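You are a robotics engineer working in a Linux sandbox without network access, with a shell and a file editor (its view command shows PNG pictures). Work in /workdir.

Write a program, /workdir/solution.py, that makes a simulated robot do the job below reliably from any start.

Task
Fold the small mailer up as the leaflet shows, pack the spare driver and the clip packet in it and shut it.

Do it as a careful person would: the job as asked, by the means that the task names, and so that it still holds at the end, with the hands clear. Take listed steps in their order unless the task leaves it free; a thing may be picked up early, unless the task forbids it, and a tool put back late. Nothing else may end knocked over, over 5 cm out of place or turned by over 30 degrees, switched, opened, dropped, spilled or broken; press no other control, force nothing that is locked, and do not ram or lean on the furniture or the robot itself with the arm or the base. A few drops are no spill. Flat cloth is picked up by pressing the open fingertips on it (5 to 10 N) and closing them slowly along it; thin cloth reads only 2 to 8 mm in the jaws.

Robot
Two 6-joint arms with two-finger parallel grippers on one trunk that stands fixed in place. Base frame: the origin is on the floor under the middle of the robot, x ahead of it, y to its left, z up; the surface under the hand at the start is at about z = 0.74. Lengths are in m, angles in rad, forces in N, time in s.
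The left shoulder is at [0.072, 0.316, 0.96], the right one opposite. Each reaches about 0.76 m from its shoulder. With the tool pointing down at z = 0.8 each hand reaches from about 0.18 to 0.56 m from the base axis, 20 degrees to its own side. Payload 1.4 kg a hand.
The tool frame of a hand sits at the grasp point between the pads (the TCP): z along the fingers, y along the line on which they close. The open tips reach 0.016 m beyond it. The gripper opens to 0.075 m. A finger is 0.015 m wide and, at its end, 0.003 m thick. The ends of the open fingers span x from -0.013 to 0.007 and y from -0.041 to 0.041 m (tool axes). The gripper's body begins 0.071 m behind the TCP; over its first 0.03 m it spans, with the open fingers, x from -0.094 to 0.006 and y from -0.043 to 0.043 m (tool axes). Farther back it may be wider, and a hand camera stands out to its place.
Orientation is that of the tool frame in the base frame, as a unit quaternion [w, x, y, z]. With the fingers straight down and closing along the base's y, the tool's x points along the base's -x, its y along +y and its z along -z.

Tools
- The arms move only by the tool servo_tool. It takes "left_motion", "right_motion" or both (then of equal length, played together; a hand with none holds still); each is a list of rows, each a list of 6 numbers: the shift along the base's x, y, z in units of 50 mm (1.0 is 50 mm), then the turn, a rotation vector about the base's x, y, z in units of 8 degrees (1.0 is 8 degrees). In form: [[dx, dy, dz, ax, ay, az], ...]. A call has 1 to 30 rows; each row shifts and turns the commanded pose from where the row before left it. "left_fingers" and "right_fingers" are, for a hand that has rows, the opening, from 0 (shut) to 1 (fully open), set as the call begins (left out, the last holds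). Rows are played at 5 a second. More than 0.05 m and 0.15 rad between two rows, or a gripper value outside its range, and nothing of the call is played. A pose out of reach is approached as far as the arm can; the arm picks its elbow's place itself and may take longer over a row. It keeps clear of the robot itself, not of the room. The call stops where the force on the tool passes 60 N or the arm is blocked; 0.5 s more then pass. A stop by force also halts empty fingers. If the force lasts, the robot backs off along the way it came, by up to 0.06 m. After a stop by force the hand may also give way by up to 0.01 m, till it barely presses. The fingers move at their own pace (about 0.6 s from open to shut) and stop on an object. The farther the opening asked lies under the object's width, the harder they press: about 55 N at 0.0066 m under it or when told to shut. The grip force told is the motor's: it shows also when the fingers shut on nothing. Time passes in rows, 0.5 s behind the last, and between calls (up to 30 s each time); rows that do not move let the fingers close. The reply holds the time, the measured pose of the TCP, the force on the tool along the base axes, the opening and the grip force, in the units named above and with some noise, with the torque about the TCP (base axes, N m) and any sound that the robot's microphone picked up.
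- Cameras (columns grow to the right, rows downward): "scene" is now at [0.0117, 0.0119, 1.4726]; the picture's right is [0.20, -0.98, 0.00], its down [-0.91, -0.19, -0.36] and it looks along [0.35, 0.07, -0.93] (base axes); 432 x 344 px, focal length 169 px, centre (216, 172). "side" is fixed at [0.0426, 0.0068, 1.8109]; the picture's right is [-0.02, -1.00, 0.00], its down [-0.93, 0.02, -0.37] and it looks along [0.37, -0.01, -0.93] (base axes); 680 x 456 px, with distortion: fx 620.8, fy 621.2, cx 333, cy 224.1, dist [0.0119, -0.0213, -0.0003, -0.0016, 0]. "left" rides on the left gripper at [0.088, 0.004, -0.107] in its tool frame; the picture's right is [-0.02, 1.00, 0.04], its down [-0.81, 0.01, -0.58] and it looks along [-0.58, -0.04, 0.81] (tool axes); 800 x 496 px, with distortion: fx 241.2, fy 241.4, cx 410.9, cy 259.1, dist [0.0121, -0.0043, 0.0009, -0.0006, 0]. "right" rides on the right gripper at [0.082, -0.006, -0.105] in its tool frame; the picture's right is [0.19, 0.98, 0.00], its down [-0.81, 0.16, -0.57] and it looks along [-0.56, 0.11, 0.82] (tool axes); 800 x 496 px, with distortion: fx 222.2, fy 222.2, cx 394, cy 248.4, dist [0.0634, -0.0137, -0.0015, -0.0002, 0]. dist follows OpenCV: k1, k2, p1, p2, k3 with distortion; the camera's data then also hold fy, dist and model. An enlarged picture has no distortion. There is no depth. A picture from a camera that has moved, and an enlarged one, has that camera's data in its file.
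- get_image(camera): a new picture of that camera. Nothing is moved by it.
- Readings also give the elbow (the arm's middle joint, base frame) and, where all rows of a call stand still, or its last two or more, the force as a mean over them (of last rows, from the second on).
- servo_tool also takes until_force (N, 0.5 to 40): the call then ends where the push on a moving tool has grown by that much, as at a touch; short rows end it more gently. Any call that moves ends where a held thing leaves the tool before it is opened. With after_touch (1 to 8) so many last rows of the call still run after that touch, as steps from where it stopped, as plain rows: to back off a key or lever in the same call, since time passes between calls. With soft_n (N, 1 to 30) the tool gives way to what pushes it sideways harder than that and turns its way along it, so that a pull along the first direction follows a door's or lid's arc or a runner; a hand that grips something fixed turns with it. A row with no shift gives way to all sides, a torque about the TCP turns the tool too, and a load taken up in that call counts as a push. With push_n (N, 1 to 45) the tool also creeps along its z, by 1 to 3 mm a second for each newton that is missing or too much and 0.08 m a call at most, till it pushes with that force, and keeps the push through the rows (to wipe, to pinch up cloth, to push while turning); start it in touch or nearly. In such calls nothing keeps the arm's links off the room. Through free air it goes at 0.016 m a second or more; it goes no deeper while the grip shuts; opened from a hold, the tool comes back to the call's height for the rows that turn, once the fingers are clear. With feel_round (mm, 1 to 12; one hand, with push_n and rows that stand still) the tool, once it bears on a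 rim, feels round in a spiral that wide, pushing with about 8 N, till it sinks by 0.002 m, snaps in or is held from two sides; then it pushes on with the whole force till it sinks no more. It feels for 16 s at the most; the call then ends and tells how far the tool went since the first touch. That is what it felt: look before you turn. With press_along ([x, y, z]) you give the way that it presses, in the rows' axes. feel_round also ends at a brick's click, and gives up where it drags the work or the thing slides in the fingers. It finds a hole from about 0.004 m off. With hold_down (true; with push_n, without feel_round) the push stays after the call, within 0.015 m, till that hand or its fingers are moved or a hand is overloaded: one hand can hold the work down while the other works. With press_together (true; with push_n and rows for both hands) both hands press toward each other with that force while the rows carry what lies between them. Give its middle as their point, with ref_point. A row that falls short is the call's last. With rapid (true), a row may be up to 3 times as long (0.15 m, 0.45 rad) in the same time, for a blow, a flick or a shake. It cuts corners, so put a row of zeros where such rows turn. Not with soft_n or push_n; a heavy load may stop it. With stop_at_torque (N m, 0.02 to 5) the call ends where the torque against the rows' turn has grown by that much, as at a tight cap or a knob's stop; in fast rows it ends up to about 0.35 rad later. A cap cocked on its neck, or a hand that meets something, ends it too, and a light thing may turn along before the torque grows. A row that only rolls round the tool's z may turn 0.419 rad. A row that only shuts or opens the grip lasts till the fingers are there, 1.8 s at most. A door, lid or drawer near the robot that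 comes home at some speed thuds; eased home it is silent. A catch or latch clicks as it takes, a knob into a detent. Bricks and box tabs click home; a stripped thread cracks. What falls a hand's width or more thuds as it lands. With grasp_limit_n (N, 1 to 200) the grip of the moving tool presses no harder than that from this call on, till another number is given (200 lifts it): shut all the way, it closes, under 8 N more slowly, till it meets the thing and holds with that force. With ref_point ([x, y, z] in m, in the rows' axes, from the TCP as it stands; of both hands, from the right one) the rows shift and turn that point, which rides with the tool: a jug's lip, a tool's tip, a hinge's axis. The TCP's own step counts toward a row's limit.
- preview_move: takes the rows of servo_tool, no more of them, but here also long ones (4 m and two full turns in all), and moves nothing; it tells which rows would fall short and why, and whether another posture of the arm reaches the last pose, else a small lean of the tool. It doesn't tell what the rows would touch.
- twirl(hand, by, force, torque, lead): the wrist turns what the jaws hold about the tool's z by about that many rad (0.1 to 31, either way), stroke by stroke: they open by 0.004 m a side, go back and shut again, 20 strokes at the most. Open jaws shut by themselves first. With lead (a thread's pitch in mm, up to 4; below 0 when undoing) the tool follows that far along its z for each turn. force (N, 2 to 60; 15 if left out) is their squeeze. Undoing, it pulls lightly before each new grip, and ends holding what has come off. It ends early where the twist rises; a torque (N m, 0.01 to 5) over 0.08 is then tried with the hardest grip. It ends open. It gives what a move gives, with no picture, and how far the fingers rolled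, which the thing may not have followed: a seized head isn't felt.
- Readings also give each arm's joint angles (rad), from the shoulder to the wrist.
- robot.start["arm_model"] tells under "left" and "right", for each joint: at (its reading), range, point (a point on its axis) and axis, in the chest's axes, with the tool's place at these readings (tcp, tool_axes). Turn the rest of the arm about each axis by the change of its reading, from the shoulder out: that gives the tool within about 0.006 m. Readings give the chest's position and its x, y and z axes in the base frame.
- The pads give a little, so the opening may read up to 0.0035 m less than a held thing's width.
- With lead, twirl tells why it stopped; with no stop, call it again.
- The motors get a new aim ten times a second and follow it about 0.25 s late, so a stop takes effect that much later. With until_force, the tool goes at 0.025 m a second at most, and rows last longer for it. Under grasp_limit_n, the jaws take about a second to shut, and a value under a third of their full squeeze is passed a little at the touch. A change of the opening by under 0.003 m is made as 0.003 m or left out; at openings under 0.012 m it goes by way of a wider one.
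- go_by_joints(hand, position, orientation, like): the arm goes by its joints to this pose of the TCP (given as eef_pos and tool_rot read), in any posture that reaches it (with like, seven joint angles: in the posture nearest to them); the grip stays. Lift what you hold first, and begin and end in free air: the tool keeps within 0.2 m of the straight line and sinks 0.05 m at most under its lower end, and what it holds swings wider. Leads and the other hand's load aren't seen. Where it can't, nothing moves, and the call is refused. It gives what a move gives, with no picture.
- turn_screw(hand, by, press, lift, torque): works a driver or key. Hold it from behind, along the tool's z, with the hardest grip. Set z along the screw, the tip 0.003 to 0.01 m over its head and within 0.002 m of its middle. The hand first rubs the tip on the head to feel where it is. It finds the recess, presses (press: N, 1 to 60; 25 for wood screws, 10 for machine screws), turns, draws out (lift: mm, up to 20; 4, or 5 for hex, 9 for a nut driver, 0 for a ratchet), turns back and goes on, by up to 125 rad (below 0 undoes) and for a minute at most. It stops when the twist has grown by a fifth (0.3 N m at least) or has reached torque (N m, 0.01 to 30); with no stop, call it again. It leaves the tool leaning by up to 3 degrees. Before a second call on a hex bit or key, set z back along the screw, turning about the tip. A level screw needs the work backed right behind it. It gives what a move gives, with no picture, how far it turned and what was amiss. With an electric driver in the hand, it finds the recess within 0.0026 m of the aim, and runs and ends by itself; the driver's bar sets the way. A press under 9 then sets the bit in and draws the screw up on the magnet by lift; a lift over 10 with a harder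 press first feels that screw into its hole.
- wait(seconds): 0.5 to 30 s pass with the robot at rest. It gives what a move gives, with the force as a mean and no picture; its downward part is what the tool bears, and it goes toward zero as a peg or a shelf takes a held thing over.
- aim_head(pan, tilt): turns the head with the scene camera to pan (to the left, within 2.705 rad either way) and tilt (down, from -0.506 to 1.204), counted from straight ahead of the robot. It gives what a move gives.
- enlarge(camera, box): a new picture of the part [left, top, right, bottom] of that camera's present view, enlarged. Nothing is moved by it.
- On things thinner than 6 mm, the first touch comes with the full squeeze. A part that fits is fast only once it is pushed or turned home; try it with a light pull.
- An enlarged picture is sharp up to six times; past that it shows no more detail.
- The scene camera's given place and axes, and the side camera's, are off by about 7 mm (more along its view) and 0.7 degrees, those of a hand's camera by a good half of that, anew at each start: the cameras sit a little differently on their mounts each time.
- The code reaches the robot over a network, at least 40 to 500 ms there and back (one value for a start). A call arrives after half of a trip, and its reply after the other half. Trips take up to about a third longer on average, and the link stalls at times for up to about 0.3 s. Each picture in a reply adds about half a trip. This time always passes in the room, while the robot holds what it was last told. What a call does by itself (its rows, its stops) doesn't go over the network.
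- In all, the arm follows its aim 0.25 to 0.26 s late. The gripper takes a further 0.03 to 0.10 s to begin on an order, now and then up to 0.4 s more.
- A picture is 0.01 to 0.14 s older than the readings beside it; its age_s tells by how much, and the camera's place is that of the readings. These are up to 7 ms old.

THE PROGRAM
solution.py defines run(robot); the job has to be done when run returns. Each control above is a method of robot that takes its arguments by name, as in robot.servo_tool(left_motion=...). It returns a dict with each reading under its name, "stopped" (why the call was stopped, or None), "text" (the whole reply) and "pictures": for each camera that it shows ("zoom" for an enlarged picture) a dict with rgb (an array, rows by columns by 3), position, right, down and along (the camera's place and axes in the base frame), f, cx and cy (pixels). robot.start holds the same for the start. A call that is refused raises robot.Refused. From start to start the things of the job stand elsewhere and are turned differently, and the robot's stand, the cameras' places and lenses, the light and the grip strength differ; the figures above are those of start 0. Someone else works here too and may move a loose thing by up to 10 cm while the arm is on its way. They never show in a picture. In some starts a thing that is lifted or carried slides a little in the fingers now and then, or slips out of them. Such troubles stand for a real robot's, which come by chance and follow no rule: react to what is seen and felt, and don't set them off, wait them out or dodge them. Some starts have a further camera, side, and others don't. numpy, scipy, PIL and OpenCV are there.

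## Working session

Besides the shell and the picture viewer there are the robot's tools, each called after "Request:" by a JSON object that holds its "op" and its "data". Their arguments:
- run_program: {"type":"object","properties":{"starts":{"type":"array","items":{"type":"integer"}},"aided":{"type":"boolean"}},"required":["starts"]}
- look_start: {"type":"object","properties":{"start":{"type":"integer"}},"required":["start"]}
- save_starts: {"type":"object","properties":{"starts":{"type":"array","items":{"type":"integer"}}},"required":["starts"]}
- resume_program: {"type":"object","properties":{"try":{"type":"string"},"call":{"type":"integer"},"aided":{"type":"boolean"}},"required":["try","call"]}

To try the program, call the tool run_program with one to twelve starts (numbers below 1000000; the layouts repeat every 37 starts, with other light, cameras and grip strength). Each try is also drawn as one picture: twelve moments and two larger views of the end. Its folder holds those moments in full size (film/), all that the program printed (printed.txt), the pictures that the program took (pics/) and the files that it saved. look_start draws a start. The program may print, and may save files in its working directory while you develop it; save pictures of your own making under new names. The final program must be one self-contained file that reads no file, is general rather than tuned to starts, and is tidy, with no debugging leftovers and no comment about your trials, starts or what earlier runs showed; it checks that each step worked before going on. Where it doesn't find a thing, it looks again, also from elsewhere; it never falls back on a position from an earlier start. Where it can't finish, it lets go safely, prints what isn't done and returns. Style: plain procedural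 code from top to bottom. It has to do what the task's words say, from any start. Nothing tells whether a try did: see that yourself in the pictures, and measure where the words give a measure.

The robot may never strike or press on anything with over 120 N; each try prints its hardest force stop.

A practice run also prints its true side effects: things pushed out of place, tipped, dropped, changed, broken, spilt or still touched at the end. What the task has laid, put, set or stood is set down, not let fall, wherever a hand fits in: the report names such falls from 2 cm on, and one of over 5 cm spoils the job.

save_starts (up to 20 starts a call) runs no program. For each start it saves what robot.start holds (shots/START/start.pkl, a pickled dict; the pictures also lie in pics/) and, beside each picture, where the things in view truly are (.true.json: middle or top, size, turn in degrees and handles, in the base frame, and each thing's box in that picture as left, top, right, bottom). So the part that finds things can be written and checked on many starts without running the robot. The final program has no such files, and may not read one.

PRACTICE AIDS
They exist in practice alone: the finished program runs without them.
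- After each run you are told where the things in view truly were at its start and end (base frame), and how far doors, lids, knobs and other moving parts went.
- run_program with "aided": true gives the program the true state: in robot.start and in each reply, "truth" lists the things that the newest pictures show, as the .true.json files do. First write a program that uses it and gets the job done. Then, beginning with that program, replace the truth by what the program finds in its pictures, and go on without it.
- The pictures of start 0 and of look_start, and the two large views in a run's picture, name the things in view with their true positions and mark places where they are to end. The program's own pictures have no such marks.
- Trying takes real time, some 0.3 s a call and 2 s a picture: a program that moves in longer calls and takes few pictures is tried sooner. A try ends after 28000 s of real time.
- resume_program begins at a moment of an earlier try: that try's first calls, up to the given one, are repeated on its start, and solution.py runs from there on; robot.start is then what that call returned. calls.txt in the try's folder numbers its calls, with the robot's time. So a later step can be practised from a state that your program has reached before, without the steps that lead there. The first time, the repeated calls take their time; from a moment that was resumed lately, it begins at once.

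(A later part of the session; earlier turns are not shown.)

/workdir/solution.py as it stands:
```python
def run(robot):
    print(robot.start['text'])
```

Request:
{"op": "resume_program", "data": {"try": "109_start415", "call": 278}}

```text
start 415: the program ran to its end; ended at 573 s after 0 calls; force stops 0; side effects: spares right side is still touched; spares right inner is still touched; picture: runs/111_start415/film.png
truly, at the start (base frame, m): small mailer middle [0.478, -0.088, 0.734], turned -138.0 degrees; spare driver middle [0.463, 0.114, 0.742], turned 4.0 degrees; small mailer inside top [0.481, -0.091, 0.736], turned -138.0 degrees; clip packet middle [0.426, -0.367, 0.741], turned 9.0 degrees; small mailer right inner wall middle [0.343, -0.209, 0.734], turned to -0.0 degrees (shut 90.0, open 0.0); small mailer right lid wing middle [0.511, -0.273, 0.734], turned to 0.0 degrees (shut 90.0, open 0.0); small mailer right back ear middle [0.451, -0.219, 0.734], turned to 0.0 degrees (shut 90.0, open 0.0); small mailer right wall top middle [0.366, -0.188, 0.734], turned to -0.0 degrees (shut 90.0, open 0.0)
truly, at the end (base frame, m): small mailer middle [0.417, 0.006, 0.734], turned -89.0 degrees; spare driver middle [0.487, 0.37, 0.742], turned 0.0 degrees; small mailer inside top [0.421, 0.006, 0.736], turned -89.0 degrees; clip packet middle [0.426, -0.367, 0.741], turned 9.0 degrees; small mailer right inner wall middle [0.421, -0.171, 0.75], turned to 21.2 degrees (shut 90.0, open 0.0); small mailer right wall top middle [0.42, -0.143, 0.735], turned to 10.4 degrees (shut 90.0, open 0.0); small mailer right outer wall middle [0.42, -0.111, 0.734], turned to -0.1 degrees (shut 90.0, open 0.0); small mailer right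 front ear middle [0.356, -0.099, 0.762], turned to -29.9 degrees (shut 90.0, open 0.0); small mailer right back ear middle [0.487, -0.096, 0.759], turned to -31.4 degrees (shut 90.0, open 0.0); small mailer right lid wing middle [0.489, -0.09, 0.841], turned to 0.2 degrees (shut 90.0, open 0.0); small mailer front wall middle [0.365, 0.005, 0.763], turned to 89.4 degrees (shut 90.0, open 0.0); small mailer back wall middle [0.474, 0.007, 0.763], turned to 80.3 degrees (shut 90.0, open 0.0); small mailer lid middle [0.487, 0.008, 0.841], turned to -0.4 degrees (shut 90.0, open 0.0); small mailer tuck flap middle [0.493, 0.008, 0.915], turned to 15.6 degrees (shut 90.0, open 0.0); small mailer left inner wall middle [0.414, 0.186, 0.745], turned to 20.2 degrees (shut 90.0, open 0.0); small mailer left front ear middle [0.353, 0.11, 0.762], turned to -27.7 degrees (shut 90.0, open 0.0)
truly, parts that move: small mailer right inner wall turns from 90 (shut) to 0 (open) degrees: -0 at the start, -0.4 to 21.2 on the way, 21.2 at the end; small mailer right lid wing turns from 90 (shut) to 0 (open) degrees: 0 at the start, 0 to 0.2 on the way, 0.2 at the end; small mailer right back ear turns from 90 (shut) to 0 (open) degrees: 0 at the start, -63.6 to 0 on the way, -31.4 at the end; small mailer right wall top turns from 90 (shut) to 0 (open) degrees: -0 at the start, -0 to 10.5 on the way, 10.4 at the end; small mailer right outer wall turns from 90 (shut) to 0 (open) degrees: -0 at the start, -0.2 to 0.7 on the way, -0.1 at the end; small mailer right front ear turns from 90 (shut) to 0 (open) degrees: -0 at the start, -55.7 to -0 on the way, -29.9 at the end; small mailer back wall turns from 90 (shut) to 0 (open) degrees: -0 at the start, -0 to 158.3 on the way, 80.3 at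 the end; small mailer lid turns from 90 (shut) to 0 (open) degrees: -0 at the start, -6.9 to 9.7 on the way, -0.4 at the end
clock: 572.8
left_eef_pos: [0.3361, 0.3443, 0.9202]
left_tool_rot: [0.006, 0.468, 0.884, 0.003]
left_force: [-0.7, 0.1, -0.7]
left_torque: [0.03, 0.0, 0.05]
left_finger_gap: 0.0751
left_finger_force: 0.1
left_joint angles: [-0.028, 0.126, 0.0, 1.93, 1.072, 1.569, -1.002]
left_elbow: [0.1131, 0.3009, 1.2221]
right_eef_pos: [0.3825, -0.1537, 0.7574]
right_tool_rot: [0.115, -0.048, 0.971, -0.205]
right_force: [1.4, -5.2, 31.3]
right_torque: [0.66, 0.21, 0.35]
right_finger_gap: 0.0646
right_finger_force: 13.9
right_joint angles: [0.588, 0.752, 0.0, 1.77, 0.634, 2.044, 0.494]
right_elbow: [0.227, -0.1892, 1.153]
right joints allow a turn about the tool's z of: [1.396, -2.793]
chest position: [-0.0002, -0.0, 0.9601]
chest axes: [[1.0, 0.0, 0.0004], [0.0, 1.0, -0.0001], [-0.0004, 0.0001, 1.0]]
head pan, tilt: [-0.002, 1.002]
```

```bash
cd /workdir && cp /tmp/final_c.py solution.py && cmp solution.py runs/109_start412/solution.py && echo restored && wc -l solution.py
```

```text
restored
1934 solution.py
```

Request:
{"op": "run_program", "data": {"starts": [424,425,426,427,428,429,430,431,432,433,434,435]}}

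```text
start 424: the program ran to its end; ended at 1256 s after 610 calls; force stops 0; side effects: none; picture: runs/112_start424/film.png
truly, at the start (base frame, m): small mailer middle [0.412, 0.213, 0.741], turned -150.0 degrees; spare driver middle [0.349, 0.432, 0.749], turned -123.0 degrees; small mailer inside top [0.414, 0.21, 0.743], turned -150.0 degrees; clip packet middle [0.568, -0.057, 0.747], turned 170.0 degrees; small mailer front wall middle [0.371, 0.282, 0.741], turned to 0.0 degrees (shut 90.0, open 0.0); small mailer right front ear middle [0.279, 0.227, 0.741], turned to -0.0 degrees (shut 90.0, open 0.0); small mailer left front ear middle [0.464, 0.336, 0.741], turned to -0.0 degrees (shut 90.0, open 0.0); small mailer right outer wall middle [0.31, 0.154, 0.741], turned to -0.0 degrees (shut 90.0, open 0.0); small mailer right wall top middle [0.282, 0.137, 0.741], turned to -0.0 degrees (shut 90.0, open 0.0); small mailer right inner wall middle [0.255, 0.121, 0.741], turned to -0.0 degrees (shut 90.0, open 0.0); small mailer left outer wall middle [0.513, 0.273, 0.741], turned to -0.0 degrees (shut 90.0, open 0.0); small mailer back wall middle [0.452, 0.144, 0.741], turned to -0.0 degrees (shut 90.0, open 0.0); small mailer right back ear middle [0.359, 0.091, 0.741], turned to 0.0 degrees (shut 90.0, open 0.0); small mailer left wall top middle [0.541, 0.289, 0.741], turned to -0.0 degrees (shut 90.0, open 0.0); small mailer left inner wall middle [0.568, 0.305, 0.741], turned to -0.0 degrees (shut 90.0, open 0.0); small mailer left back ear middle [0.544, 0.199, 0.741], turned to 0.0 degrees (shut 90.0, open 0.0)
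truly, at the end (base frame, m): small mailer middle [0.419, 0.0, 0.741], turned -89.0 degrees; spare driver middle [0.434, -0.001, 0.752], turned 90.0 degrees; small mailer inside top [0.423, 0.0, 0.743], turned -89.0 degrees; clip packet middle [0.432, 0.005, 0.769], turned -89.0 degrees; small mailer right wall top middle [0.421, -0.085, 0.8], turned to 82.3 degrees (shut 90.0, open 0.0); small mailer left wall top middle [0.418, 0.086, 0.8], turned to 81.9 degrees (shut 90.0, open 0.0); small mailer right front ear middle [0.391, -0.085, 0.769], turned to 89.4 degrees (shut 90.0, open 0.0); small mailer right outer wall middle [0.421, -0.088, 0.771], turned to 89.6 degrees (shut 90.0, open 0.0); small mailer left front ear middle [0.388, 0.085, 0.769], turned to 89.4 degrees (shut 90.0, open 0.0); small mailer left outer wall middle [0.418, 0.089, 0.771], turned to 89.6 degrees (shut 90.0, open 0.0); small mailer right inner wall middle [0.42, -0.081, 0.772], turned to 96.9 degrees (shut 90.0, open 0.0); small mailer right lid wing middle [0.421, -0.077, 0.776], turned to 89.0 degrees (shut 90.0, open 0.0); small mailer left inner wall middle [0.418, 0.082, 0.772], turned to 97.4 degrees (shut 90.0, open 0.0); small mailer left lid wing middle [0.419, 0.078, 0.776], turned to 89.0 degrees (shut 90.0, open 0.0); small mailer right back ear middle [0.449, -0.084, 0.769], turned to 89.5 degrees (shut 90.0, open 0.0); small mailer left back ear middle [0.446, 0.086, 0.769], turned to 89.5 degrees (shut 90.0, open 0.0)
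truly, parts that move: small mailer front wall turns from 90 (shut) to 0 (open) degrees: 0 at the start, 0 to 154.6 on the way, 89.3 at the end; small mailer right front ear turns from 90 (shut) to 0 (open) degrees: -0 at the start, -57.6 to 156.6 on the way, 89.4 at the end; small mailer left front ear turns from 90 (shut) to 0 (open) degrees: -0 at the start, -51.3 to 155.3 on the way, 89.4 at the end; small mailer right outer wall turns from 90 (shut) to 0 (open) degrees: -0 at the start, -0.1 to 90.5 on the way, 89.6 at the end; small mailer right wall top turns from 90 (shut) to 0 (open) degrees: -0 at the start, -0 to 99 on the way, 82.3 at the end; small mailer right inner wall turns from 90 (shut) to 0 (open) degrees: -0 at the start, -0 to 114.6 on the way, 96.9 at the end; small mailer left outer wall turns from 90 (shut) to 0 (open) degrees: -0 at the start, -0.1 to 90.4 on the way, 89.6 at the end; small mailer back wall turns from 90 (shut) to 0 (open) degrees: -0 at the start, -0 to 159.5 on the way, 91.2 at the end

start 425: the program ran to its end; ended at 1490 s after 622 calls; force stops 0; side effects: none; picture: runs/112_start425/film.png
truly, at the start (base frame, m): small mailer middle [0.373, -0.157, 0.737], turned -128.0 degrees; spare driver middle [0.605, 0.11, 0.744], turned -27.0 degrees; small mailer inside top [0.376, -0.159, 0.739], turned -128.0 degrees; clip packet middle [0.411, -0.434, 0.744], turned -12.0 degrees; small mailer right inner wall middle [0.262, -0.3, 0.737], turned to -0.0 degrees (shut 90.0, open 0.0); small mailer right wall top middle [0.281, -0.276, 0.737], turned to -0.0 degrees (shut 90.0, open 0.0); small mailer right lid wing middle [0.44, -0.332, 0.737], turned to 0.0 degrees (shut 90.0, open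 0.0); small mailer right back ear middle [0.37, -0.29, 0.737], turned to 0.0 degrees (shut 90.0, open 0.0); small mailer right outer wall middle [0.301, -0.25, 0.737], turned to -0.0 degrees (shut 90.0, open 0.0)
truly, at the end (base frame, m): small mailer middle [0.416, 0.008, 0.737], turned -90.0 degrees; spare driver middle [0.431, 0.001, 0.747], turned 90.0 degrees; small mailer inside top [0.42, 0.008, 0.739], turned -90.0 degrees; clip packet middle [0.432, 0.01, 0.764], turned 91.0 degrees; small mailer left wall top middle [0.416, 0.093, 0.796], turned to 83.6 degrees (shut 90.0, open 0.0); small mailer right wall top middle [0.417, -0.077, 0.796], turned to 83.1 degrees (shut 90.0, open 0.0); small mailer left front ear middle [0.387, 0.093, 0.765], turned to 89.4 degrees (shut 90.0, open 0.0); small mailer left outer wall middle [0.416, 0.096, 0.767], turned to 89.5 degrees (shut 90.0, open 0.0); small mailer right front ear middle [0.387, -0.077, 0.765], turned to 89.4 degrees (shut 90.0, open 0.0); small mailer left inner wall middle [0.416, 0.089, 0.768], turned to 95.7 degrees (shut 90.0, open 0.0); small mailer right outer wall middle [0.417, -0.081, 0.767], turned to 89.6 degrees (shut 90.0, open 0.0); small mailer left lid wing middle [0.417, 0.085, 0.772], turned to 89.0 degrees (shut 90.0, open 0.0); small mailer right inner wall middle [0.417, -0.073, 0.768], turned to 96.2 degrees (shut 90.0, open 0.0); small mailer left back ear middle [0.444, 0.093, 0.764], turned to 89.5 degrees (shut 90.0, open 0.0); small mailer right lid wing middle [0.418, -0.069, 0.772], turned to 89.4 degrees (shut 90.0, open 0.0); small mailer right back ear middle [0.445, -0.077, 0.764], turned to 89.5 degrees (shut 90.0, open 0.0)
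truly, parts that move: small mailer right inner wall turns from 90 (shut) to 0 (open) degrees: -0 at the start, -0.3 to 114.2 on the way, 96.2 at the end; small mailer right wall top turns from 90 (shut) to 0 (open) degrees: -0 at the start, -0 to 97.6 on the way, 83.1 at the end; small mailer right lid wing turns from 90 (shut) to 0 (open) degrees: 0 at the start, -0.8 to 172 on the way, 89.4 at the end; small mailer right back ear turns from 90 (shut) to 0 (open) degrees: 0 at the start, -69.6 to 151.9 on the way, 89.5 at the end; small mailer right outer wall turns from 90 (shut) to 0 (open) degrees: -0 at the start, -0.1 to 90.5 on the way, 89.6 at the end; small mailer back wall turns from 90 (shut) to 0 (open) degrees: -0 at the start, -0 to 159.8 on the way, 91.2 at the end; small mailer right front ear turns from 90 (shut) to 0 (open) degrees: -0 at the start, -56.4 to 150.2 on the way, 89.4 at the end; small mailer lid turns from 90 (shut) to 0 (open) degrees: -0 at the start, -8.9 to 91.5 on the way, 91.5 at the end

start 426: the program ran to its end; ended at 1215 s after 581 calls; force stops 0; side effects: none; picture: runs/112_start426/film.png
truly, at the start (base frame, m): small mailer middle [0.495, -0.195, 0.733], turned 19.0 degrees; spare driver middle [0.36, 0.255, 0.741], turned -1.0 degrees; small mailer inside top [0.493, -0.191, 0.735], turned 19.0 degrees; clip packet middle [0.475, -0.425, 0.74], turned -102.0 degrees; small mailer left lid wing middle [0.35, -0.075, 0.733], turned to 0.0 degrees (shut 90.0, open 0.0); small mailer tuck flap middle [0.419, 0.027, 0.733], turned to -0.0 degrees (shut 90.0, open 0.0); small mailer lid middle [0.443, -0.044, 0.733], turned to -0.0 degrees (shut 90.0, open 0.0); small mailer left back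 ear middle [0.368, -0.155, 0.733], turned to 0.0 degrees (shut 90.0, open 0.0); small mailer back wall middle [0.469, -0.119, 0.733], turned to -0.0 degrees (shut 90.0, open 0.0); small mailer left wall top middle [0.353, -0.243, 0.733], turned to -0.0 degrees (shut 90.0, open 0.0); small mailer left outer wall middle [0.383, -0.233, 0.733], turned to -0.0 degrees (shut 90.0, open 0.0); small mailer left inner wall middle [0.323, -0.253, 0.733], turned to -0.0 degrees (shut 90.0, open 0.0); small mailer right lid wing middle [0.536, -0.012, 0.733], turned to 0.0 degrees (shut 90.0, open 0.0); small mailer right back ear middle [0.571, -0.086, 0.733], turned to 0.0 degrees (shut 90.0, open 0.0); small mailer left front ear middle [0.418, -0.304, 0.733], turned to -0.0 degrees (shut 90.0, open 0.0); small mailer front wall middle [0.52, -0.271, 0.733], turned to 0.0 degrees (shut 90.0, open 0.0)
truly, at the end (base frame, m): small mailer middle [0.415, 0.006, 0.733], turned -90.0 degrees; spare driver middle [0.428, -0.001, 0.744], turned -92.0 degrees; clip packet middle [0.426, 0.008, 0.761], turned 91.0 degrees; small mailer left wall top middle [0.415, 0.091, 0.792], turned to 79.8 degrees (shut 90.0, open 0.0); small mailer right wall top middle [0.414, -0.079, 0.792], turned to 82.4 degrees (shut 90.0, open 0.0); small mailer left front ear middle [0.386, 0.092, 0.761], turned to 89.4 degrees (shut 90.0, open 0.0); small mailer right front ear middle [0.385, -0.079, 0.761], turned to 89.4 degrees (shut 90.0, open 0.0); small mailer left outer wall middle [0.415, 0.095, 0.763], turned to 89.6 degrees (shut 90.0, open 0.0); small mailer right outer wall middle [0.414, -0.082, 0.763], turned to 89.6 degrees (shut 90.0, open 0.0); small mailer left inner wall middle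 [0.415, 0.088, 0.765], turned to 99.4 degrees (shut 90.0, open 0.0); small mailer right inner wall middle [0.414, -0.075, 0.764], turned to 96.8 degrees (shut 90.0, open 0.0); small mailer left lid wing middle [0.416, 0.084, 0.768], turned to 89.0 degrees (shut 90.0, open 0.0); small mailer right lid wing middle [0.415, -0.07, 0.768], turned to 91.0 degrees (shut 90.0, open 0.0); small mailer left back ear middle [0.444, 0.091, 0.761], turned to 89.5 degrees (shut 90.0, open 0.0); small mailer right back ear middle [0.442, -0.079, 0.761], turned to 89.5 degrees (shut 90.0, open 0.0); small mailer lid middle [0.415, 0.006, 0.789], turned to 91.4 degrees (shut 90.0, open 0.0)
truly, parts that move: small mailer left lid wing turns from 90 (shut) to 0 (open) degrees: 0 at the start, -8.7 to 172 on the way, 89 at the end; small mailer tuck flap turns from 90 (shut) to 0 (open) degrees: -0 at the start, -0 to 123 on the way, 88.2 at the end; small mailer lid turns from 90 (shut) to 0 (open) degrees: -0 at the start, -9.1 to 91.4 on the way, 91.4 at the end; small mailer left back ear turns from 90 (shut) to 0 (open) degrees: 0 at the start, -71.5 to 151.5 on the way, 89.5 at the end; small mailer back wall turns from 90 (shut) to 0 (open) degrees: -0 at the start, -0 to 160.3 on the way, 91.3 at the end; small mailer left wall top turns from 90 (shut) to 0 (open) degrees: -0 at the start, -0 to 99 on the way, 79.8 at the end; small mailer left outer wall turns from 90 (shut) to 0 (open) degrees: -0 at the start, -0.1 to 90.5 on the way, 89.6 at the end; small mailer left inner wall turns from 90 (shut) to 0 (open) degrees: -0 at the start, -0.1 to 108.2 on the way, 99.4 at the end

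start 427: the program ran to its end; ended at 1375 s after 577 calls; force stops 0; side effects: none; picture: runs/112_start427/film.png
truly, at the start (base frame, m): small mailer middle [0.418, 0.142, 0.75], turned 161.0 degrees; spare driver middle [0.455, 0.47, 0.757], turned 93.0 degrees; small mailer inside top [0.416, 0.138, 0.751], turned 161.0 degrees; clip packet middle [0.531, -0.124, 0.756], turned 68.0 degrees; small mailer tuck flap middle [0.341, -0.079, 0.75], turned to -0.0 degrees (shut 90.0, open 0.0); small mailer right front ear middle [0.342, 0.252, 0.75], turned to -0.0 degrees (shut 90.0, open 0.0); small mailer right inner wall middle [0.246, 0.202, 0.75], turned to -0.0 degrees (shut 90.0, open 0.0); small mailer left lid wing middle [0.458, -0.041, 0.75], turned to 0.0 degrees (shut 90.0, open 0.0); small mailer lid middle [0.365, -0.008, 0.75], turned to -0.0 degrees (shut 90.0, open 0.0); small mailer right wall top middle [0.276, 0.191, 0.75], turned to -0.0 degrees (shut 90.0, open 0.0)
truly, at the end (base frame, m): small mailer middle [0.418, 0.001, 0.75], turned -93.0 degrees; spare driver middle [0.435, -0.005, 0.76], turned -92.0 degrees; small mailer inside top [0.422, 0.001, 0.751], turned -93.0 degrees; clip packet middle [0.432, 0.003, 0.776], turned 87.0 degrees; small mailer left wall top middle [0.422, 0.086, 0.808], turned to 86.0 degrees (shut 90.0, open 0.0); small mailer left front ear middle [0.392, 0.088, 0.778], turned to 89.4 degrees (shut 90.0, open 0.0); small mailer left outer wall middle [0.422, 0.09, 0.779], turned to 89.5 degrees (shut 90.0, open 0.0); small mailer right wall top middle [0.413, -0.084, 0.808], turned to 94.6 degrees (shut 90.0, open 0.0); small mailer left inner wall middle [0.421,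 0.082, 0.78], turned to 93.2 degrees (shut 90.0, open 0.0); small mailer left lid wing middle [0.422, 0.078, 0.784], turned to 89.0 degrees (shut 90.0, open 0.0); small mailer right front ear middle [0.384, -0.082, 0.778], turned to 89.4 degrees (shut 90.0, open 0.0); small mailer right outer wall middle [0.413, -0.087, 0.779], turned to 89.5 degrees (shut 90.0, open 0.0); small mailer left back ear middle [0.45, 0.085, 0.777], turned to 89.5 degrees (shut 90.0, open 0.0); small mailer right inner wall middle [0.414, -0.08, 0.779], turned to 84.7 degrees (shut 90.0, open 0.0); small mailer right lid wing middle [0.415, -0.076, 0.784], turned to 89.4 degrees (shut 90.0, open 0.0); small mailer right back ear middle [0.442, -0.085, 0.777], turned to 89.5 degrees (shut 90.0, open 0.0)
truly, parts that move: small mailer tuck flap turns from 90 (shut) to 0 (open) degrees: -0 at the start, -0 to 121.3 on the way, 88.1 at the end; small mailer right front ear turns from 90 (shut) to 0 (open) degrees: -0 at the start, -59.5 to 158.8 on the way, 89.4 at the end; small mailer right inner wall turns from 90 (shut) to 0 (open) degrees: -0 at the start, -0.1 to 111.1 on the way, 84.7 at the end; small mailer left lid wing turns from 90 (shut) to 0 (open) degrees: 0 at the start, 0 to 172 on the way, 89 at the end; small mailer lid turns from 90 (shut) to 0 (open) degrees: -0 at the start, -1.6 to 91.5 on the way, 91.5 at the end; small mailer right wall top turns from 90 (shut) to 0 (open) degrees: -0 at the start, -0 to 98.9 on the way, 94.6 at the end; small mailer right outer wall turns from 90 (shut) to 0 (open) degrees: -0 at the start, -0.1 to 90.4 on the way, 89.5 at the end; small mailer front wall turns from 90 (shut) to 0 (open) degrees: 0 at the start, -0.1 to 155.2 on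 the way, 89.3 at the end

start 428: the program ran to its end; ended at 1353 s after 563 calls; force stops 0; side effects: none; picture: runs/112_start428/film.png
truly, at the start (base frame, m): small mailer middle [0.456, 0.018, 0.736], turned 168.0 degrees; spare driver middle [0.387, 0.263, 0.744], turned -144.0 degrees; small mailer inside top [0.455, 0.014, 0.738], turned 168.0 degrees; clip packet middle [0.439, -0.353, 0.742], turned -158.0 degrees; small mailer right front ear middle [0.367, 0.118, 0.736], turned to -0.0 degrees (shut 90.0, open 0.0); small mailer right outer wall middle [0.341, 0.042, 0.736], turned to -0.0 degrees (shut 90.0, open 0.0); small mailer right wall top middle [0.309, 0.049, 0.736], turned to -0.0 degrees (shut 90.0, open 0.0); small mailer front wall middle [0.472, 0.097, 0.736], turned to 0.0 degrees (shut 90.0, open 0.0); small mailer right inner wall middle [0.278, 0.055, 0.736], turned to -0.0 degrees (shut 90.0, open 0.0); small mailer right back ear middle [0.334, -0.037, 0.736], turned to 0.0 degrees (shut 90.0, open 0.0); small mailer back wall middle [0.439, -0.061, 0.736], turned to -0.0 degrees (shut 90.0, open 0.0); small mailer left front ear middle [0.577, 0.074, 0.736], turned to -0.0 degrees (shut 90.0, open 0.0); small mailer left outer wall middle [0.571, -0.006, 0.736], turned to -0.0 degrees (shut 90.0, open 0.0); small mailer right lid wing middle [0.327, -0.118, 0.736], turned to 0.0 degrees (shut 90.0, open 0.0); small mailer left wall top middle [0.602, -0.012, 0.736], turned to -0.0 degrees (shut 90.0, open 0.0); small mailer left back ear middle [0.545, -0.081, 0.736], turned to 0.0 degrees (shut 90.0, open 0.0)
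truly, at the end (base frame, m): small mailer middle [0.416, -0.002, 0.736], turned -89.0 degrees; spare driver middle [0.432, -0.007, 0.747], turned 90.0 degrees; small mailer inside top [0.42, -0.002, 0.738], turned -89.0 degrees; clip packet middle [0.431, 0.002, 0.763], turned -88.0 degrees; small mailer left wall top middle [0.414, 0.083, 0.795], turned to 81.8 degrees (shut 90.0, open 0.0); small mailer right wall top middle [0.417, -0.087, 0.794], turned to 90.2 degrees (shut 90.0, open 0.0); small mailer right front ear middle [0.388, -0.088, 0.764], turned to 89.4 degrees (shut 90.0, open 0.0); small mailer left front ear middle [0.385, 0.083, 0.764], turned to 89.4 degrees (shut 90.0, open 0.0); small mailer left outer wall middle [0.414, 0.087, 0.765], turned to 89.6 degrees (shut 90.0, open 0.0); small mailer right outer wall middle [0.417, -0.091, 0.765], turned to 89.5 degrees (shut 90.0, open 0.0); small mailer left inner wall middle [0.414, 0.079, 0.767], turned to 97.4 degrees (shut 90.0, open 0.0); small mailer right inner wall middle [0.417, -0.083, 0.766], turned to 89.1 degrees (shut 90.0, open 0.0); small mailer left lid wing middle [0.415, 0.075, 0.771], turned to 89.0 degrees (shut 90.0, open 0.0); small mailer right lid wing middle [0.418, -0.079, 0.771], turned to 89.0 degrees (shut 90.0, open 0.0); small mailer left back ear middle [0.443, 0.084, 0.763], turned to 89.5 degrees (shut 90.0, open 0.0); small mailer right back ear middle [0.445, -0.087, 0.763], turned to 89.5 degrees (shut 90.0, open 0.0)
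truly, parts that move: small mailer right front ear turns from 90 (shut) to 0 (open) degrees: -0 at the start, -55.9 to 153.6 on the way, 89.4 at the end; small mailer right outer wall turns from 90 (shut) to 0 (open) degrees: -0 at the start, -0.1 to 90.5 on the way, 89.5 at the end; small mailer right wall top turns from 90 (shut) to 0 (open) degrees: -0 at the start, -0 to 98.8 on the way, 90.2 at the end; small mailer front wall turns from 90 (shut) to 0 (open) degrees: 0 at the start, 0 to 154.1 on the way, 89.1 at the end; small mailer right inner wall turns from 90 (shut) to 0 (open) degrees: -0 at the start, -0.4 to 110.8 on the way, 89.1 at the end; small mailer right back ear turns from 90 (shut) to 0 (open) degrees: 0 at the start, -71.5 to 153.3 on the way, 89.5 at the end; small mailer back wall turns from 90 (shut) to 0 (open) degrees: -0 at the start, -0 to 159 on the way, 91.3 at the end; small mailer left front ear turns from 90 (shut) to 0 (open) degrees: -0 at the start, -51.8 to 152.1 on the way, 89.4 at the end

start 429: the program ran to its end; ended at 1277 s after 654 calls; force stops 0; side effects: none; picture: runs/112_start429/film.png
truly, at the start (base frame, m): small mailer middle [0.309, 0.252, 0.735], turned -129.0 degrees; spare driver middle [0.242, 0.45, 0.742], turned -38.0 degrees; small mailer inside top [0.312, 0.25, 0.736], turned -129.0 degrees; clip packet middle [0.574, -0.064, 0.74], turned 6.0 degrees; small mailer front wall middle [0.247, 0.303, 0.735], turned to 0.0 degrees (shut 90.0, open 0.0); small mailer left front ear middle [0.315, 0.385, 0.735], turned to -0.0 degrees (shut 90.0, open 0.0); small mailer left outer wall middle [0.383, 0.344, 0.735], turned to -0.0 degrees (shut 90.0, open 0.0); small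 mailer left wall top middle [0.403, 0.369, 0.735], turned to -0.0 degrees (shut 90.0, open 0.0); small mailer back wall middle [0.372, 0.202, 0.735], turned to -0.0 degrees (shut 90.0, open 0.0); small mailer left back ear middle [0.438, 0.286, 0.735], turned to 0.0 degrees (shut 90.0, open 0.0); small mailer left inner wall middle [0.423, 0.393, 0.735], turned to -0.0 degrees (shut 90.0, open 0.0); small mailer right front ear middle [0.18, 0.218, 0.735], turned to -0.0 degrees (shut 90.0, open 0.0); small mailer right outer wall middle [0.235, 0.161, 0.735], turned to -0.0 degrees (shut 90.0, open 0.0); small mailer right back ear middle [0.303, 0.119, 0.735], turned to 0.0 degrees (shut 90.0, open 0.0); small mailer right wall top middle [0.215, 0.136, 0.735], turned to -0.0 degrees (shut 90.0, open 0.0); small mailer lid middle [0.433, 0.152, 0.735], turned to -0.0 degrees (shut 90.0, open 0.0)
truly, at the end (base frame, m): small mailer middle [0.415, -0.003, 0.735], turned -91.0 degrees; spare driver middle [0.433, -0.007, 0.745], turned -92.0 degrees; small mailer inside top [0.419, -0.003, 0.736], turned -91.0 degrees; clip packet middle [0.429, -0.001, 0.761], turned 90.0 degrees; small mailer right wall top middle [0.414, -0.088, 0.793], turned to 91.6 degrees (shut 90.0, open 0.0); small mailer left wall top middle [0.416, 0.082, 0.793], turned to 80.9 degrees (shut 90.0, open 0.0); small mailer right front ear middle [0.384, -0.088, 0.762], turned to 89.4 degrees (shut 90.0, open 0.0); small mailer left front ear middle [0.387, 0.082, 0.762], turned to 89.4 degrees (shut 90.0, open 0.0); small mailer right outer wall middle [0.414, -0.092, 0.764], turned to 89.5 degrees (shut 90.0, open 0.0); small mailer left outer wall middle [0.416, 0.085, 0.764], turned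 to 89.6 degrees (shut 90.0, open 0.0); small mailer right inner wall middle [0.414, -0.085, 0.764], turned to 87.6 degrees (shut 90.0, open 0.0); small mailer left inner wall middle [0.416, 0.078, 0.766], turned to 98.3 degrees (shut 90.0, open 0.0); small mailer right lid wing middle [0.415, -0.08, 0.769], turned to 91.5 degrees (shut 90.0, open 0.0); small mailer left lid wing middle [0.417, 0.074, 0.769], turned to 89.0 degrees (shut 90.0, open 0.0); small mailer right back ear middle [0.442, -0.089, 0.762], turned to 89.5 degrees (shut 90.0, open 0.0); small mailer left back ear middle [0.445, 0.081, 0.762], turned to 89.5 degrees (shut 90.0, open 0.0)
truly, parts that move: small mailer front wall turns from 90 (shut) to 0 (open) degrees: 0 at the start, 0 to 153.7 on the way, 89.2 at the end; small mailer left front ear turns from 90 (shut) to 0 (open) degrees: -0 at the start, -50.5 to 150.8 on the way, 89.4 at the end; small mailer left outer wall turns from 90 (shut) to 0 (open) degrees: -0 at the start, -0.1 to 90.5 on the way, 89.6 at the end; small mailer left wall top turns from 90 (shut) to 0 (open) degrees: -0 at the start, -0 to 99.1 on the way, 80.9 at the end; small mailer back wall turns from 90 (shut) to 0 (open) degrees: -0 at the start, -0 to 159.6 on the way, 91.2 at the end; small mailer left back ear turns from 90 (shut) to 0 (open) degrees: 0 at the start, -68.8 to 148.6 on the way, 89.5 at the end; small mailer left inner wall turns from 90 (shut) to 0 (open) degrees: -0 at the start, -0 to 110.6 on the way, 98.3 at the end; small mailer right front ear turns from 90 (shut) to 0 (open) degrees: -0 at the start, -54.6 to 153.4 on the way, 89.4 at the end

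start 430: the program ran to its end; ended at 1145 s after 580 calls; force stops 0; side effects: none; picture: runs/112_start430/film.png
truly, at the start (base frame, m): small mailer middle [0.407, -0.047, 0.748], turned -174.0 degrees; spare driver middle [0.331, 0.207, 0.756], turned 139.0 degrees; small mailer inside top [0.408, -0.051, 0.75], turned -174.0 degrees; clip packet middle [0.406, -0.408, 0.754], turned -168.0 degrees; small mailer right lid wing middle [0.325, -0.216, 0.748], turned to 0.0 degrees (shut 90.0, open 0.0); small mailer right front ear middle [0.293, 0.021, 0.748], turned to -0.0 degrees (shut 90.0, open 0.0); small mailer right back ear middle [0.308, -0.136, 0.748], turned to 0.0 degrees (shut 90.0, open 0.0); small mailer lid middle [0.423, -0.206, 0.748], turned to -0.0 degrees (shut 90.0, open 0.0); small mailer right outer wall middle [0.29, -0.059, 0.748], turned to -0.0 degrees (shut 90.0, open 0.0); small mailer right wall top middle [0.258, -0.062, 0.748], turned to -0.0 degrees (shut 90.0, open 0.0); small mailer right inner wall middle [0.227, -0.065, 0.748], turned to -0.0 degrees (shut 90.0, open 0.0); small mailer back wall middle [0.415, -0.128, 0.748], turned to -0.0 degrees (shut 90.0, open 0.0); small mailer tuck flap middle [0.43, -0.281, 0.748], turned to -0.0 degrees (shut 90.0, open 0.0); small mailer front wall middle [0.4, 0.032, 0.748], turned to 0.0 degrees (shut 90.0, open 0.0); small mailer left lid wing middle [0.52, -0.197, 0.748], turned to 0.0 degrees (shut 90.0, open 0.0); small mailer left back ear middle [0.522, -0.116, 0.748], turned to 0.0 degrees (shut 90.0, open 0.0)
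truly, at the end (base frame, m): small mailer middle [0.409, 0.001, 0.748], turned -90.0 degrees; spare driver middle [0.423, -0.006, 0.759], turned -91.0 degrees; small mailer inside top [0.413, 0.001, 0.75], turned -90.0 degrees; clip packet middle [0.423, 0.003, 0.776], turned -91.0 degrees; small mailer right wall top middle [0.409, -0.084, 0.807], turned to 88.5 degrees (shut 90.0, open 0.0); small mailer left wall top middle [0.409, 0.086, 0.807], turned to 83.1 degrees (shut 90.0, open 0.0); small mailer right front ear middle [0.38, -0.084, 0.776], turned to 89.4 degrees (shut 90.0, open 0.0); small mailer left front ear middle [0.38, 0.086, 0.776], turned to 89.4 degrees (shut 90.0, open 0.0); small mailer right outer wall middle [0.409, -0.088, 0.778], turned to 89.5 degrees (shut 90.0, open 0.0); small mailer left outer wall middle [0.409, 0.089, 0.778], turned to 89.6 degrees (shut 90.0, open 0.0); small mailer right inner wall middle [0.409, -0.081, 0.778], turned to 90.8 degrees (shut 90.0, open 0.0); small mailer left inner wall middle [0.409, 0.082, 0.779], turned to 96.2 degrees (shut 90.0, open 0.0); small mailer right lid wing middle [0.41, -0.076, 0.783], turned to 89.8 degrees (shut 90.0, open 0.0); small mailer left lid wing middle [0.41, 0.078, 0.783], turned to 89.0 degrees (shut 90.0, open 0.0); small mailer right back ear middle [0.438, -0.084, 0.776], turned to 89.5 degrees (shut 90.0, open 0.0); small mailer left back ear middle [0.438, 0.086, 0.776], turned to 89.5 degrees (shut 90.0, open 0.0)
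truly, parts that move: small mailer right lid wing turns from 90 (shut) to 0 (open) degrees: 0 at the start, -0.5 to 172 on the way, 89.8 at the end; small mailer right front ear turns from 90 (shut) to 0 (open) degrees: -0 at the start, -57.7 to 157.4 on the way, 89.4 at the end; small mailer right back ear turns from 90 (shut) to 0 (open) degrees: 0 at the start, -62.6 to 149.1 on the way, 89.5 at the end; small mailer lid turns from 90 (shut) to 0 (open) degrees: -0 at the start, -7.1 to 91.5 on the way, 91.5 at the end; small mailer right outer wall turns from 90 (shut) to 0 (open) degrees: -0 at the start, -0.1 to 90.5 on the way, 89.5 at the end; small mailer right wall top turns from 90 (shut) to 0 (open) degrees: -0 at the start, -0 to 98.9 on the way, 88.5 at the end; small mailer right inner wall turns from 90 (shut) to 0 (open) degrees: -0 at the start, -0 to 117.1 on the way, 90.8 at the end; small mailer back wall turns from 90 (shut) to 0 (open) degrees: -0 at the start, -0 to 158.4 on the way, 91.2 at the end

start 431: the program ran to its end; ended at 1179 s after 600 calls; force stops 0; side effects: none; picture: runs/112_start431/film.png
truly, at the start (base frame, m): small mailer middle [0.38, 0.135, 0.744], turned 162.0 degrees; spare driver middle [0.429, -0.276, 0.751], turned -61.0 degrees; small mailer inside top [0.379, 0.131, 0.745], turned 162.0 degrees; clip packet middle [0.565, 0.34, 0.751], turned -135.0 degrees; small mailer tuck flap middle [0.306, -0.088, 0.744], turned to -0.0 degrees (shut 90.0, open 0.0); small mailer right front ear middle [0.303, 0.244, 0.744], turned to -0.0 degrees (shut 90.0, open 0.0); small mailer left lid wing middle [0.423, -0.048, 0.744], turned to 0.0 degrees (shut 90.0, open 0.0); small mailer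 front wall middle [0.405, 0.211, 0.744], turned to 0.0 degrees (shut 90.0, open 0.0); small mailer right inner wall middle [0.208, 0.192, 0.744], turned to -0.0 degrees (shut 90.0, open 0.0); small mailer right wall top middle [0.238, 0.182, 0.744], turned to -0.0 degrees (shut 90.0, open 0.0)
truly, at the end (base frame, m): small mailer middle [0.409, 0.006, 0.744], turned -88.0 degrees; spare driver middle [0.431, 0.009, 0.754], turned -86.0 degrees; small mailer inside top [0.413, 0.006, 0.745], turned -88.0 degrees; clip packet middle [0.426, 0.001, 0.772], turned 92.0 degrees; small mailer left wall top middle [0.406, 0.091, 0.801], turned to 93.8 degrees (shut 90.0, open 0.0); small mailer right wall top middle [0.412, -0.08, 0.802], turned to 88.9 degrees (shut 90.0, open 0.0); small mailer left front ear middle [0.377, 0.09, 0.772], turned to 89.4 degrees (shut 90.0, open 0.0); small mailer left outer wall middle [0.406, 0.094, 0.773], turned to 89.5 degrees (shut 90.0, open 0.0); small mailer right front ear middle [0.383, -0.081, 0.772], turned to 89.4 degrees (shut 90.0, open 0.0); small mailer left inner wall middle [0.406, 0.087, 0.773], turned to 85.5 degrees (shut 90.0, open 0.0); small mailer left lid wing middle [0.408, 0.083, 0.778], turned to 88.9 degrees (shut 90.0, open 0.0); small mailer right outer wall middle [0.412, -0.083, 0.773], turned to 89.5 degrees (shut 90.0, open 0.0); small mailer left back ear middle [0.435, 0.092, 0.771], turned to 89.5 degrees (shut 90.0, open 0.0); small mailer right inner wall middle [0.412, -0.076, 0.774], turned to 90.4 degrees (shut 90.0, open 0.0); small mailer right lid wing middle [0.413, -0.072, 0.778], turned to 89.0 degrees (shut 90.0, open 0.0); small mailer right back ear middle [0.441, -0.079, 0.771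], turned to 89.5 degrees (shut 90.0, open 0.0)
truly, parts that move: small mailer tuck flap turns from 90 (shut) to 0 (open) degrees: -0 at the start, -0 to 116.3 on the way, 88 at the end; small mailer right front ear turns from 90 (shut) to 0 (open) degrees: -0 at the start, -55.3 to 153.9 on the way, 89.4 at the end; small mailer left lid wing turns from 90 (shut) to 0 (open) degrees: 0 at the start, -8.4 to 172 on the way, 88.9 at the end; small mailer front wall turns from 90 (shut) to 0 (open) degrees: 0 at the start, 0 to 153.9 on the way, 89.3 at the end; small mailer right inner wall turns from 90 (shut) to 0 (open) degrees: -0 at the start, -0.3 to 115.4 on the way, 90.4 at the end; small mailer right wall top turns from 90 (shut) to 0 (open) degrees: -0 at the start, -0 to 98.9 on the way, 88.9 at the end; small mailer right outer wall turns from 90 (shut) to 0 (open) degrees: -0 at the start, -0.1 to 90.5 on the way, 89.5 at the end; small mailer left front ear turns from 90 (shut) to 0 (open) degrees: -0 at the start, -50.6 to 154.9 on the way, 89.4 at the end

start 432: the program ran to its end; ended at 1310 s after 577 calls; force stops 0; side effects: none; picture: runs/112_start432/film.png
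truly, at the start (base frame, m): small mailer middle [0.531, 0.122, 0.733], turned 17.0 degrees; spare driver middle [0.545, -0.057, 0.742], turned -150.0 degrees; small mailer inside top [0.53, 0.126, 0.735], turned 17.0 degrees; clip packet middle [0.412, 0.477, 0.74], turned -145.0 degrees; small mailer tuck flap middle [0.461, 0.346, 0.733], turned to -0.0 degrees (shut 90.0, open 0.0); small mailer left lid wing middle [0.39, 0.245, 0.733], turned to 0.0 degrees (shut 90.0, open 0.0); small mailer lid middle [0.483, 0.274, 0.733], turned to -0.0 degrees (shut 90.0, open 0.0)
truly, at the end (base frame, m): small mailer middle [0.455, 0.007, 0.733], turned -90.0 degrees; spare driver middle [0.47, 0.011, 0.745], turned -89.0 degrees; small mailer inside top [0.459, 0.007, 0.735], turned -90.0 degrees; clip packet middle [0.469, 0.0, 0.762], turned 90.0 degrees; small mailer left wall top middle [0.455, 0.092, 0.792], turned to 84.2 degrees (shut 90.0, open 0.0); small mailer left front ear middle [0.426, 0.092, 0.761], turned to 89.4 degrees (shut 90.0, open 0.0); small mailer right wall top middle [0.455, -0.079, 0.792], turned to 80.8 degrees (shut 90.0, open 0.0); small mailer right front ear middle [0.426, -0.078, 0.761], turned to 89.4 degrees (shut 90.0, open 0.0); small mailer left outer wall middle [0.455, 0.095, 0.763], turned to 89.5 degrees (shut 90.0, open 0.0); small mailer left inner wall middle [0.455, 0.088, 0.764], turned to 95.0 degrees (shut 90.0, open 0.0); small mailer right outer wall middle [0.455, -0.082, 0.763], turned to 89.6 degrees (shut 90.0, open 0.0); small mailer left lid wing middle [0.456, 0.084, 0.768], turned to 89.0 degrees (shut 90.0, open 0.0); small mailer right inner wall middle [0.455, -0.075, 0.764], turned to 98.4 degrees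 (shut 90.0, open 0.0); small mailer right lid wing middle [0.456, -0.07, 0.768], turned to 90.0 degrees (shut 90.0, open 0.0); small mailer left back ear middle [0.484, 0.092, 0.761], turned to 89.5 degrees (shut 90.0, open 0.0); small mailer right back ear middle [0.484, -0.078, 0.761], turned to 89.5 degrees (shut 90.0, open 0.0)
truly, parts that move: small mailer tuck flap turns from 90 (shut) to 0 (open) degrees: -0 at the start, -0 to 117.9 on the way, 88.1 at the end; small mailer left lid wing turns from 90 (shut) to 0 (open) degrees: 0 at the start, -6.2 to 172 on the way, 89 at the end; small mailer lid turns from 90 (shut) to 0 (open) degrees: -0 at the start, -5.6 to 91.5 on the way, 91.5 at the end; small mailer left back ear turns from 90 (shut) to 0 (open) degrees: 0 at the start, -71 to 150.5 on the way, 89.5 at the end; small mailer back wall turns from 90 (shut) to 0 (open) degrees: -0 at the start, -0 to 160.8 on the way, 91.2 at the end; small mailer right lid wing turns from 90 (shut) to 0 (open) degrees: 0 at the start, -0.9 to 172 on the way, 90 at the end; small mailer left outer wall turns from 90 (shut) to 0 (open) degrees: -0 at the start, -1.1 to 90.4 on the way, 89.5 at the end; small mailer left wall top turns from 90 (shut) to 0 (open) degrees: -0 at the start, -0 to 98.8 on the way, 84.2 at the end

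start 433: the program ran to its end; ended at 1246 s after 605 calls; force stops 0; side effects: none; picture: runs/112_start433/film.png
truly, at the start (base frame, m): small mailer middle [0.437, 0.1, 0.733], turned -47.0 degrees; spare driver middle [0.337, 0.443, 0.741], turned 37.0 degrees; small mailer inside top [0.439, 0.103, 0.734], turned -47.0 degrees; clip packet middle [0.443, -0.21, 0.739], turned 56.0 degrees; small mailer front wall middle [0.378, 0.045, 0.733], turned to 0.0 degrees (shut 90.0, open 0.0); small mailer left inner wall middle [0.312, 0.232, 0.733], turned to -0.0 degrees (shut 90.0, open 0.0); small mailer left wall top middle [0.334, 0.209, 0.733], turned to -0.0 degrees (shut 90.0, open 0.0); small mailer left outer wall middle [0.356, 0.186, 0.733], turned to -0.0 degrees (shut 90.0, open 0.0); small mailer left front ear middle [0.305, 0.124, 0.733], turned to -0.0 degrees (shut 90.0, open 0.0); small mailer right front ear middle [0.453, -0.032, 0.733], turned to -0.0 degrees (shut 90.0, open 0.0); small mailer left back ear middle [0.421, 0.232, 0.733], turned to 0.0 degrees (shut 90.0, open 0.0); small mailer left lid wing middle [0.486, 0.281, 0.733], turned to 0.0 degrees (shut 90.0, open 0.0); small mailer back wall middle [0.495, 0.155, 0.733], turned to -0.0 degrees (shut 90.0, open 0.0); small mailer right outer wall middle [0.517, 0.014, 0.733], turned to -0.0 degrees (shut 90.0, open 0.0); small mailer right wall top middle [0.539, -0.009, 0.733], turned to -0.0 degrees (shut 90.0, open 0.0); small mailer lid middle [0.553, 0.209, 0.733], turned to -0.0 degrees (shut 90.0, open 0.0)
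truly, at the end (base frame, m): small mailer middle [0.412, 0.003, 0.733], turned -90.0 degrees; spare driver middle [0.428, -0.002, 0.744], turned -91.0 degrees; clip packet middle [0.427, 0.006, 0.76], turned 90.0 degrees; small mailer left wall top middle [0.411, 0.089, 0.792], turned to 80.7 degrees (shut 90.0, open 0.0); small mailer right wall top middle [0.412, -0.082, 0.791], turned to 83.9 degrees (shut 90.0, open 0.0); small mailer left front ear middle [0.382, 0.088, 0.761], turned to 89.4 degrees (shut 90.0, open 0.0); small mailer right front ear middle [0.382, -0.082, 0.761], turned to 89.5 degrees (shut 90.0, open 0.0); small mailer left outer wall middle [0.411, 0.092, 0.762], turned to 89.6 degrees (shut 90.0, open 0.0); small mailer right outer wall middle [0.412, -0.085, 0.762], turned to 89.5 degrees (shut 90.0, open 0.0); small mailer left inner wall middle [0.411, 0.085, 0.764], turned to 98.5 degrees (shut 90.0, open 0.0); small mailer left lid wing middle [0.413, 0.081, 0.767], turned to 89.0 degrees (shut 90.0, open 0.0); small mailer right inner wall middle [0.412, -0.078, 0.763], turned to 95.4 degrees (shut 90.0, open 0.0); small mailer right lid wing middle [0.413, -0.074, 0.767], turned to 89.0 degrees (shut 90.0, open 0.0); small mailer left back ear middle [0.44, 0.089, 0.76], turned to 89.5 degrees (shut 90.0, open 0.0); small mailer right back ear middle [0.44, -0.082, 0.76], turned to 89.5 degrees (shut 90.0, open 0.0); small mailer lid middle [0.412, 0.003, 0.789], turned to 91.5 degrees (shut 90.0, open 0.0)
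truly, parts that move: small mailer front wall turns from 90 (shut) to 0 (open) degrees: 0 at the start, 0 to 153.9 on the way, 89.2 at the end; small mailer left inner wall turns from 90 (shut) to 0 (open) degrees: -0 at the start, -0 to 110.1 on the way, 98.5 at the end; small mailer left wall top turns from 90 (shut) to 0 (open) degrees: -0 at the start, -0 to 99.1 on the way, 80.7 at the end; small mailer left outer wall turns from 90 (shut) to 0 (open) degrees: -0 at the start, -0.1 to 90.4 on the way, 89.6 at the end; small mailer left front ear turns from 90 (shut) to 0 (open) degrees: -0 at the start, -55.3 to 156.2 on the way, 89.4 at the end; small mailer right front ear turns from 90 (shut) to 0 (open) degrees: -0 at the start, -51.3 to 156.3 on the way, 89.5 at the end; small mailer left back ear turns from 90 (shut) to 0 (open) degrees: 0 at the start, -69.1 to 153.9 on the way, 89.5 at the end; small mailer left lid wing turns from 90 (shut) to 0 (open) degrees: 0 at the start, -9.1 to 172 on the way, 89 at the end

start 434: the program ran to its end; ended at 1246 s after 627 calls; force stops 0; side effects: none; picture: runs/112_start434/film.png
truly, at the start (base frame, m): small mailer middle [0.47, -0.133, 0.747], turned 60.0 degrees; spare driver middle [0.411, 0.245, 0.754], turned -112.0 degrees; small mailer inside top [0.466, -0.131, 0.749], turned 60.0 degrees; clip packet middle [0.311, -0.319, 0.754], turned 124.0 degrees; small mailer tuck flap middle [0.266, -0.016, 0.747], turned to -0.0 degrees (shut 90.0, open 0.0); small mailer right lid wing middle [0.38, 0.032, 0.747], turned to 0.0 degrees (shut 90.0, open 0.0); small mailer lid middle [0.331, -0.053, 0.747], turned to -0.0 degrees (shut 90.0, open 0.0); small mailer left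 back ear middle [0.348, -0.187, 0.747], turned to 0.0 degrees (shut 90.0, open 0.0); small mailer left lid wing middle [0.282, -0.138, 0.747], turned to 0.0 degrees (shut 90.0, open 0.0); small mailer back wall middle [0.4, -0.093, 0.747], turned to -0.0 degrees (shut 90.0, open 0.0); small mailer right back ear middle [0.454, 0.0, 0.747], turned to 0.0 degrees (shut 90.0, open 0.0); small mailer left inner wall middle [0.38, -0.29, 0.747], turned to -0.0 degrees (shut 90.0, open 0.0); small mailer left wall top middle [0.395, -0.263, 0.747], turned to -0.0 degrees (shut 90.0, open 0.0); small mailer left outer wall middle [0.411, -0.235, 0.747], turned to -0.0 degrees (shut 90.0, open 0.0); small mailer left front ear middle [0.485, -0.265, 0.747], turned to -0.0 degrees (shut 90.0, open 0.0); small mailer right outer wall middle [0.528, -0.031, 0.747], turned to -0.0 degrees (shut 90.0, open 0.0)
truly, at the end (base frame, m): small mailer middle [0.423, 0.002, 0.747], turned -96.0 degrees; spare driver middle [0.442, -0.005, 0.757], turned 86.0 degrees; clip packet middle [0.437, -0.001, 0.773], turned 85.0 degrees; small mailer right wall top middle [0.414, -0.083, 0.806], turned to 81.5 degrees (shut 90.0, open 0.0); small mailer left wall top middle [0.432, 0.086, 0.806], turned to 82.3 degrees (shut 90.0, open 0.0); small mailer left front ear middle [0.403, 0.089, 0.775], turned to 89.4 degrees (shut 90.0, open 0.0); small mailer right front ear middle [0.385, -0.08, 0.775], turned to 89.4 degrees (shut 90.0, open 0.0); small mailer right outer wall middle [0.414, -0.086, 0.776], turned to 89.6 degrees (shut 90.0, open 0.0); small mailer left outer wall middle [0.433, 0.09, 0.776], turned to 89.6 degrees (shut 90.0, open 0.0); small mailer right inner wall middle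 [0.415, -0.079, 0.778], turned to 97.7 degrees (shut 90.0, open 0.0); small mailer left inner wall middle [0.432, 0.082, 0.778], turned to 96.9 degrees (shut 90.0, open 0.0); small mailer right lid wing middle [0.416, -0.076, 0.782], turned to 89.0 degrees (shut 90.0, open 0.0); small mailer left lid wing middle [0.432, 0.073, 0.782], turned to 103.3 degrees (shut 90.0, open 0.0); small mailer left back ear middle [0.461, 0.083, 0.774], turned to 89.5 degrees (shut 90.0, open 0.0); small mailer front wall middle [0.372, 0.007, 0.776], turned to 89.2 degrees (shut 90.0, open 0.0); small mailer tuck flap middle [0.375, 0.007, 0.775], turned to 88.2 degrees (shut 90.0, open 0.0)
truly, parts that move: small mailer tuck flap turns from 90 (shut) to 0 (open) degrees: -0 at the start, -0 to 114.1 on the way, 88.2 at the end; small mailer right lid wing turns from 90 (shut) to 0 (open) degrees: 0 at the start, -1.3 to 172 on the way, 89 at the end; small mailer lid turns from 90 (shut) to 0 (open) degrees: -0 at the start, -9.1 to 91.4 on the way, 91.4 at the end; small mailer left back ear turns from 90 (shut) to 0 (open) degrees: 0 at the start, -70.3 to 146.8 on the way, 89.5 at the end; small mailer left lid wing turns from 90 (shut) to 0 (open) degrees: 0 at the start, -6.4 to 172 on the way, 103.3 at the end; small mailer back wall turns from 90 (shut) to 0 (open) degrees: -0 at the start, -0 to 160 on the way, 91.3 at the end; small mailer right back ear turns from 90 (shut) to 0 (open) degrees: 0 at the start, -70.3 to 150.6 on the way, 89.5 at the end; small mailer left inner wall turns from 90 (shut) to 0 (open) degrees: -0 at the start, -0 to 110.2 on the way, 96.9 at the end

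start 435: the program ran to its end; ended at 1268 s after 609 calls; force stops 0; side effects: none; picture: runs/112_start435/film.png
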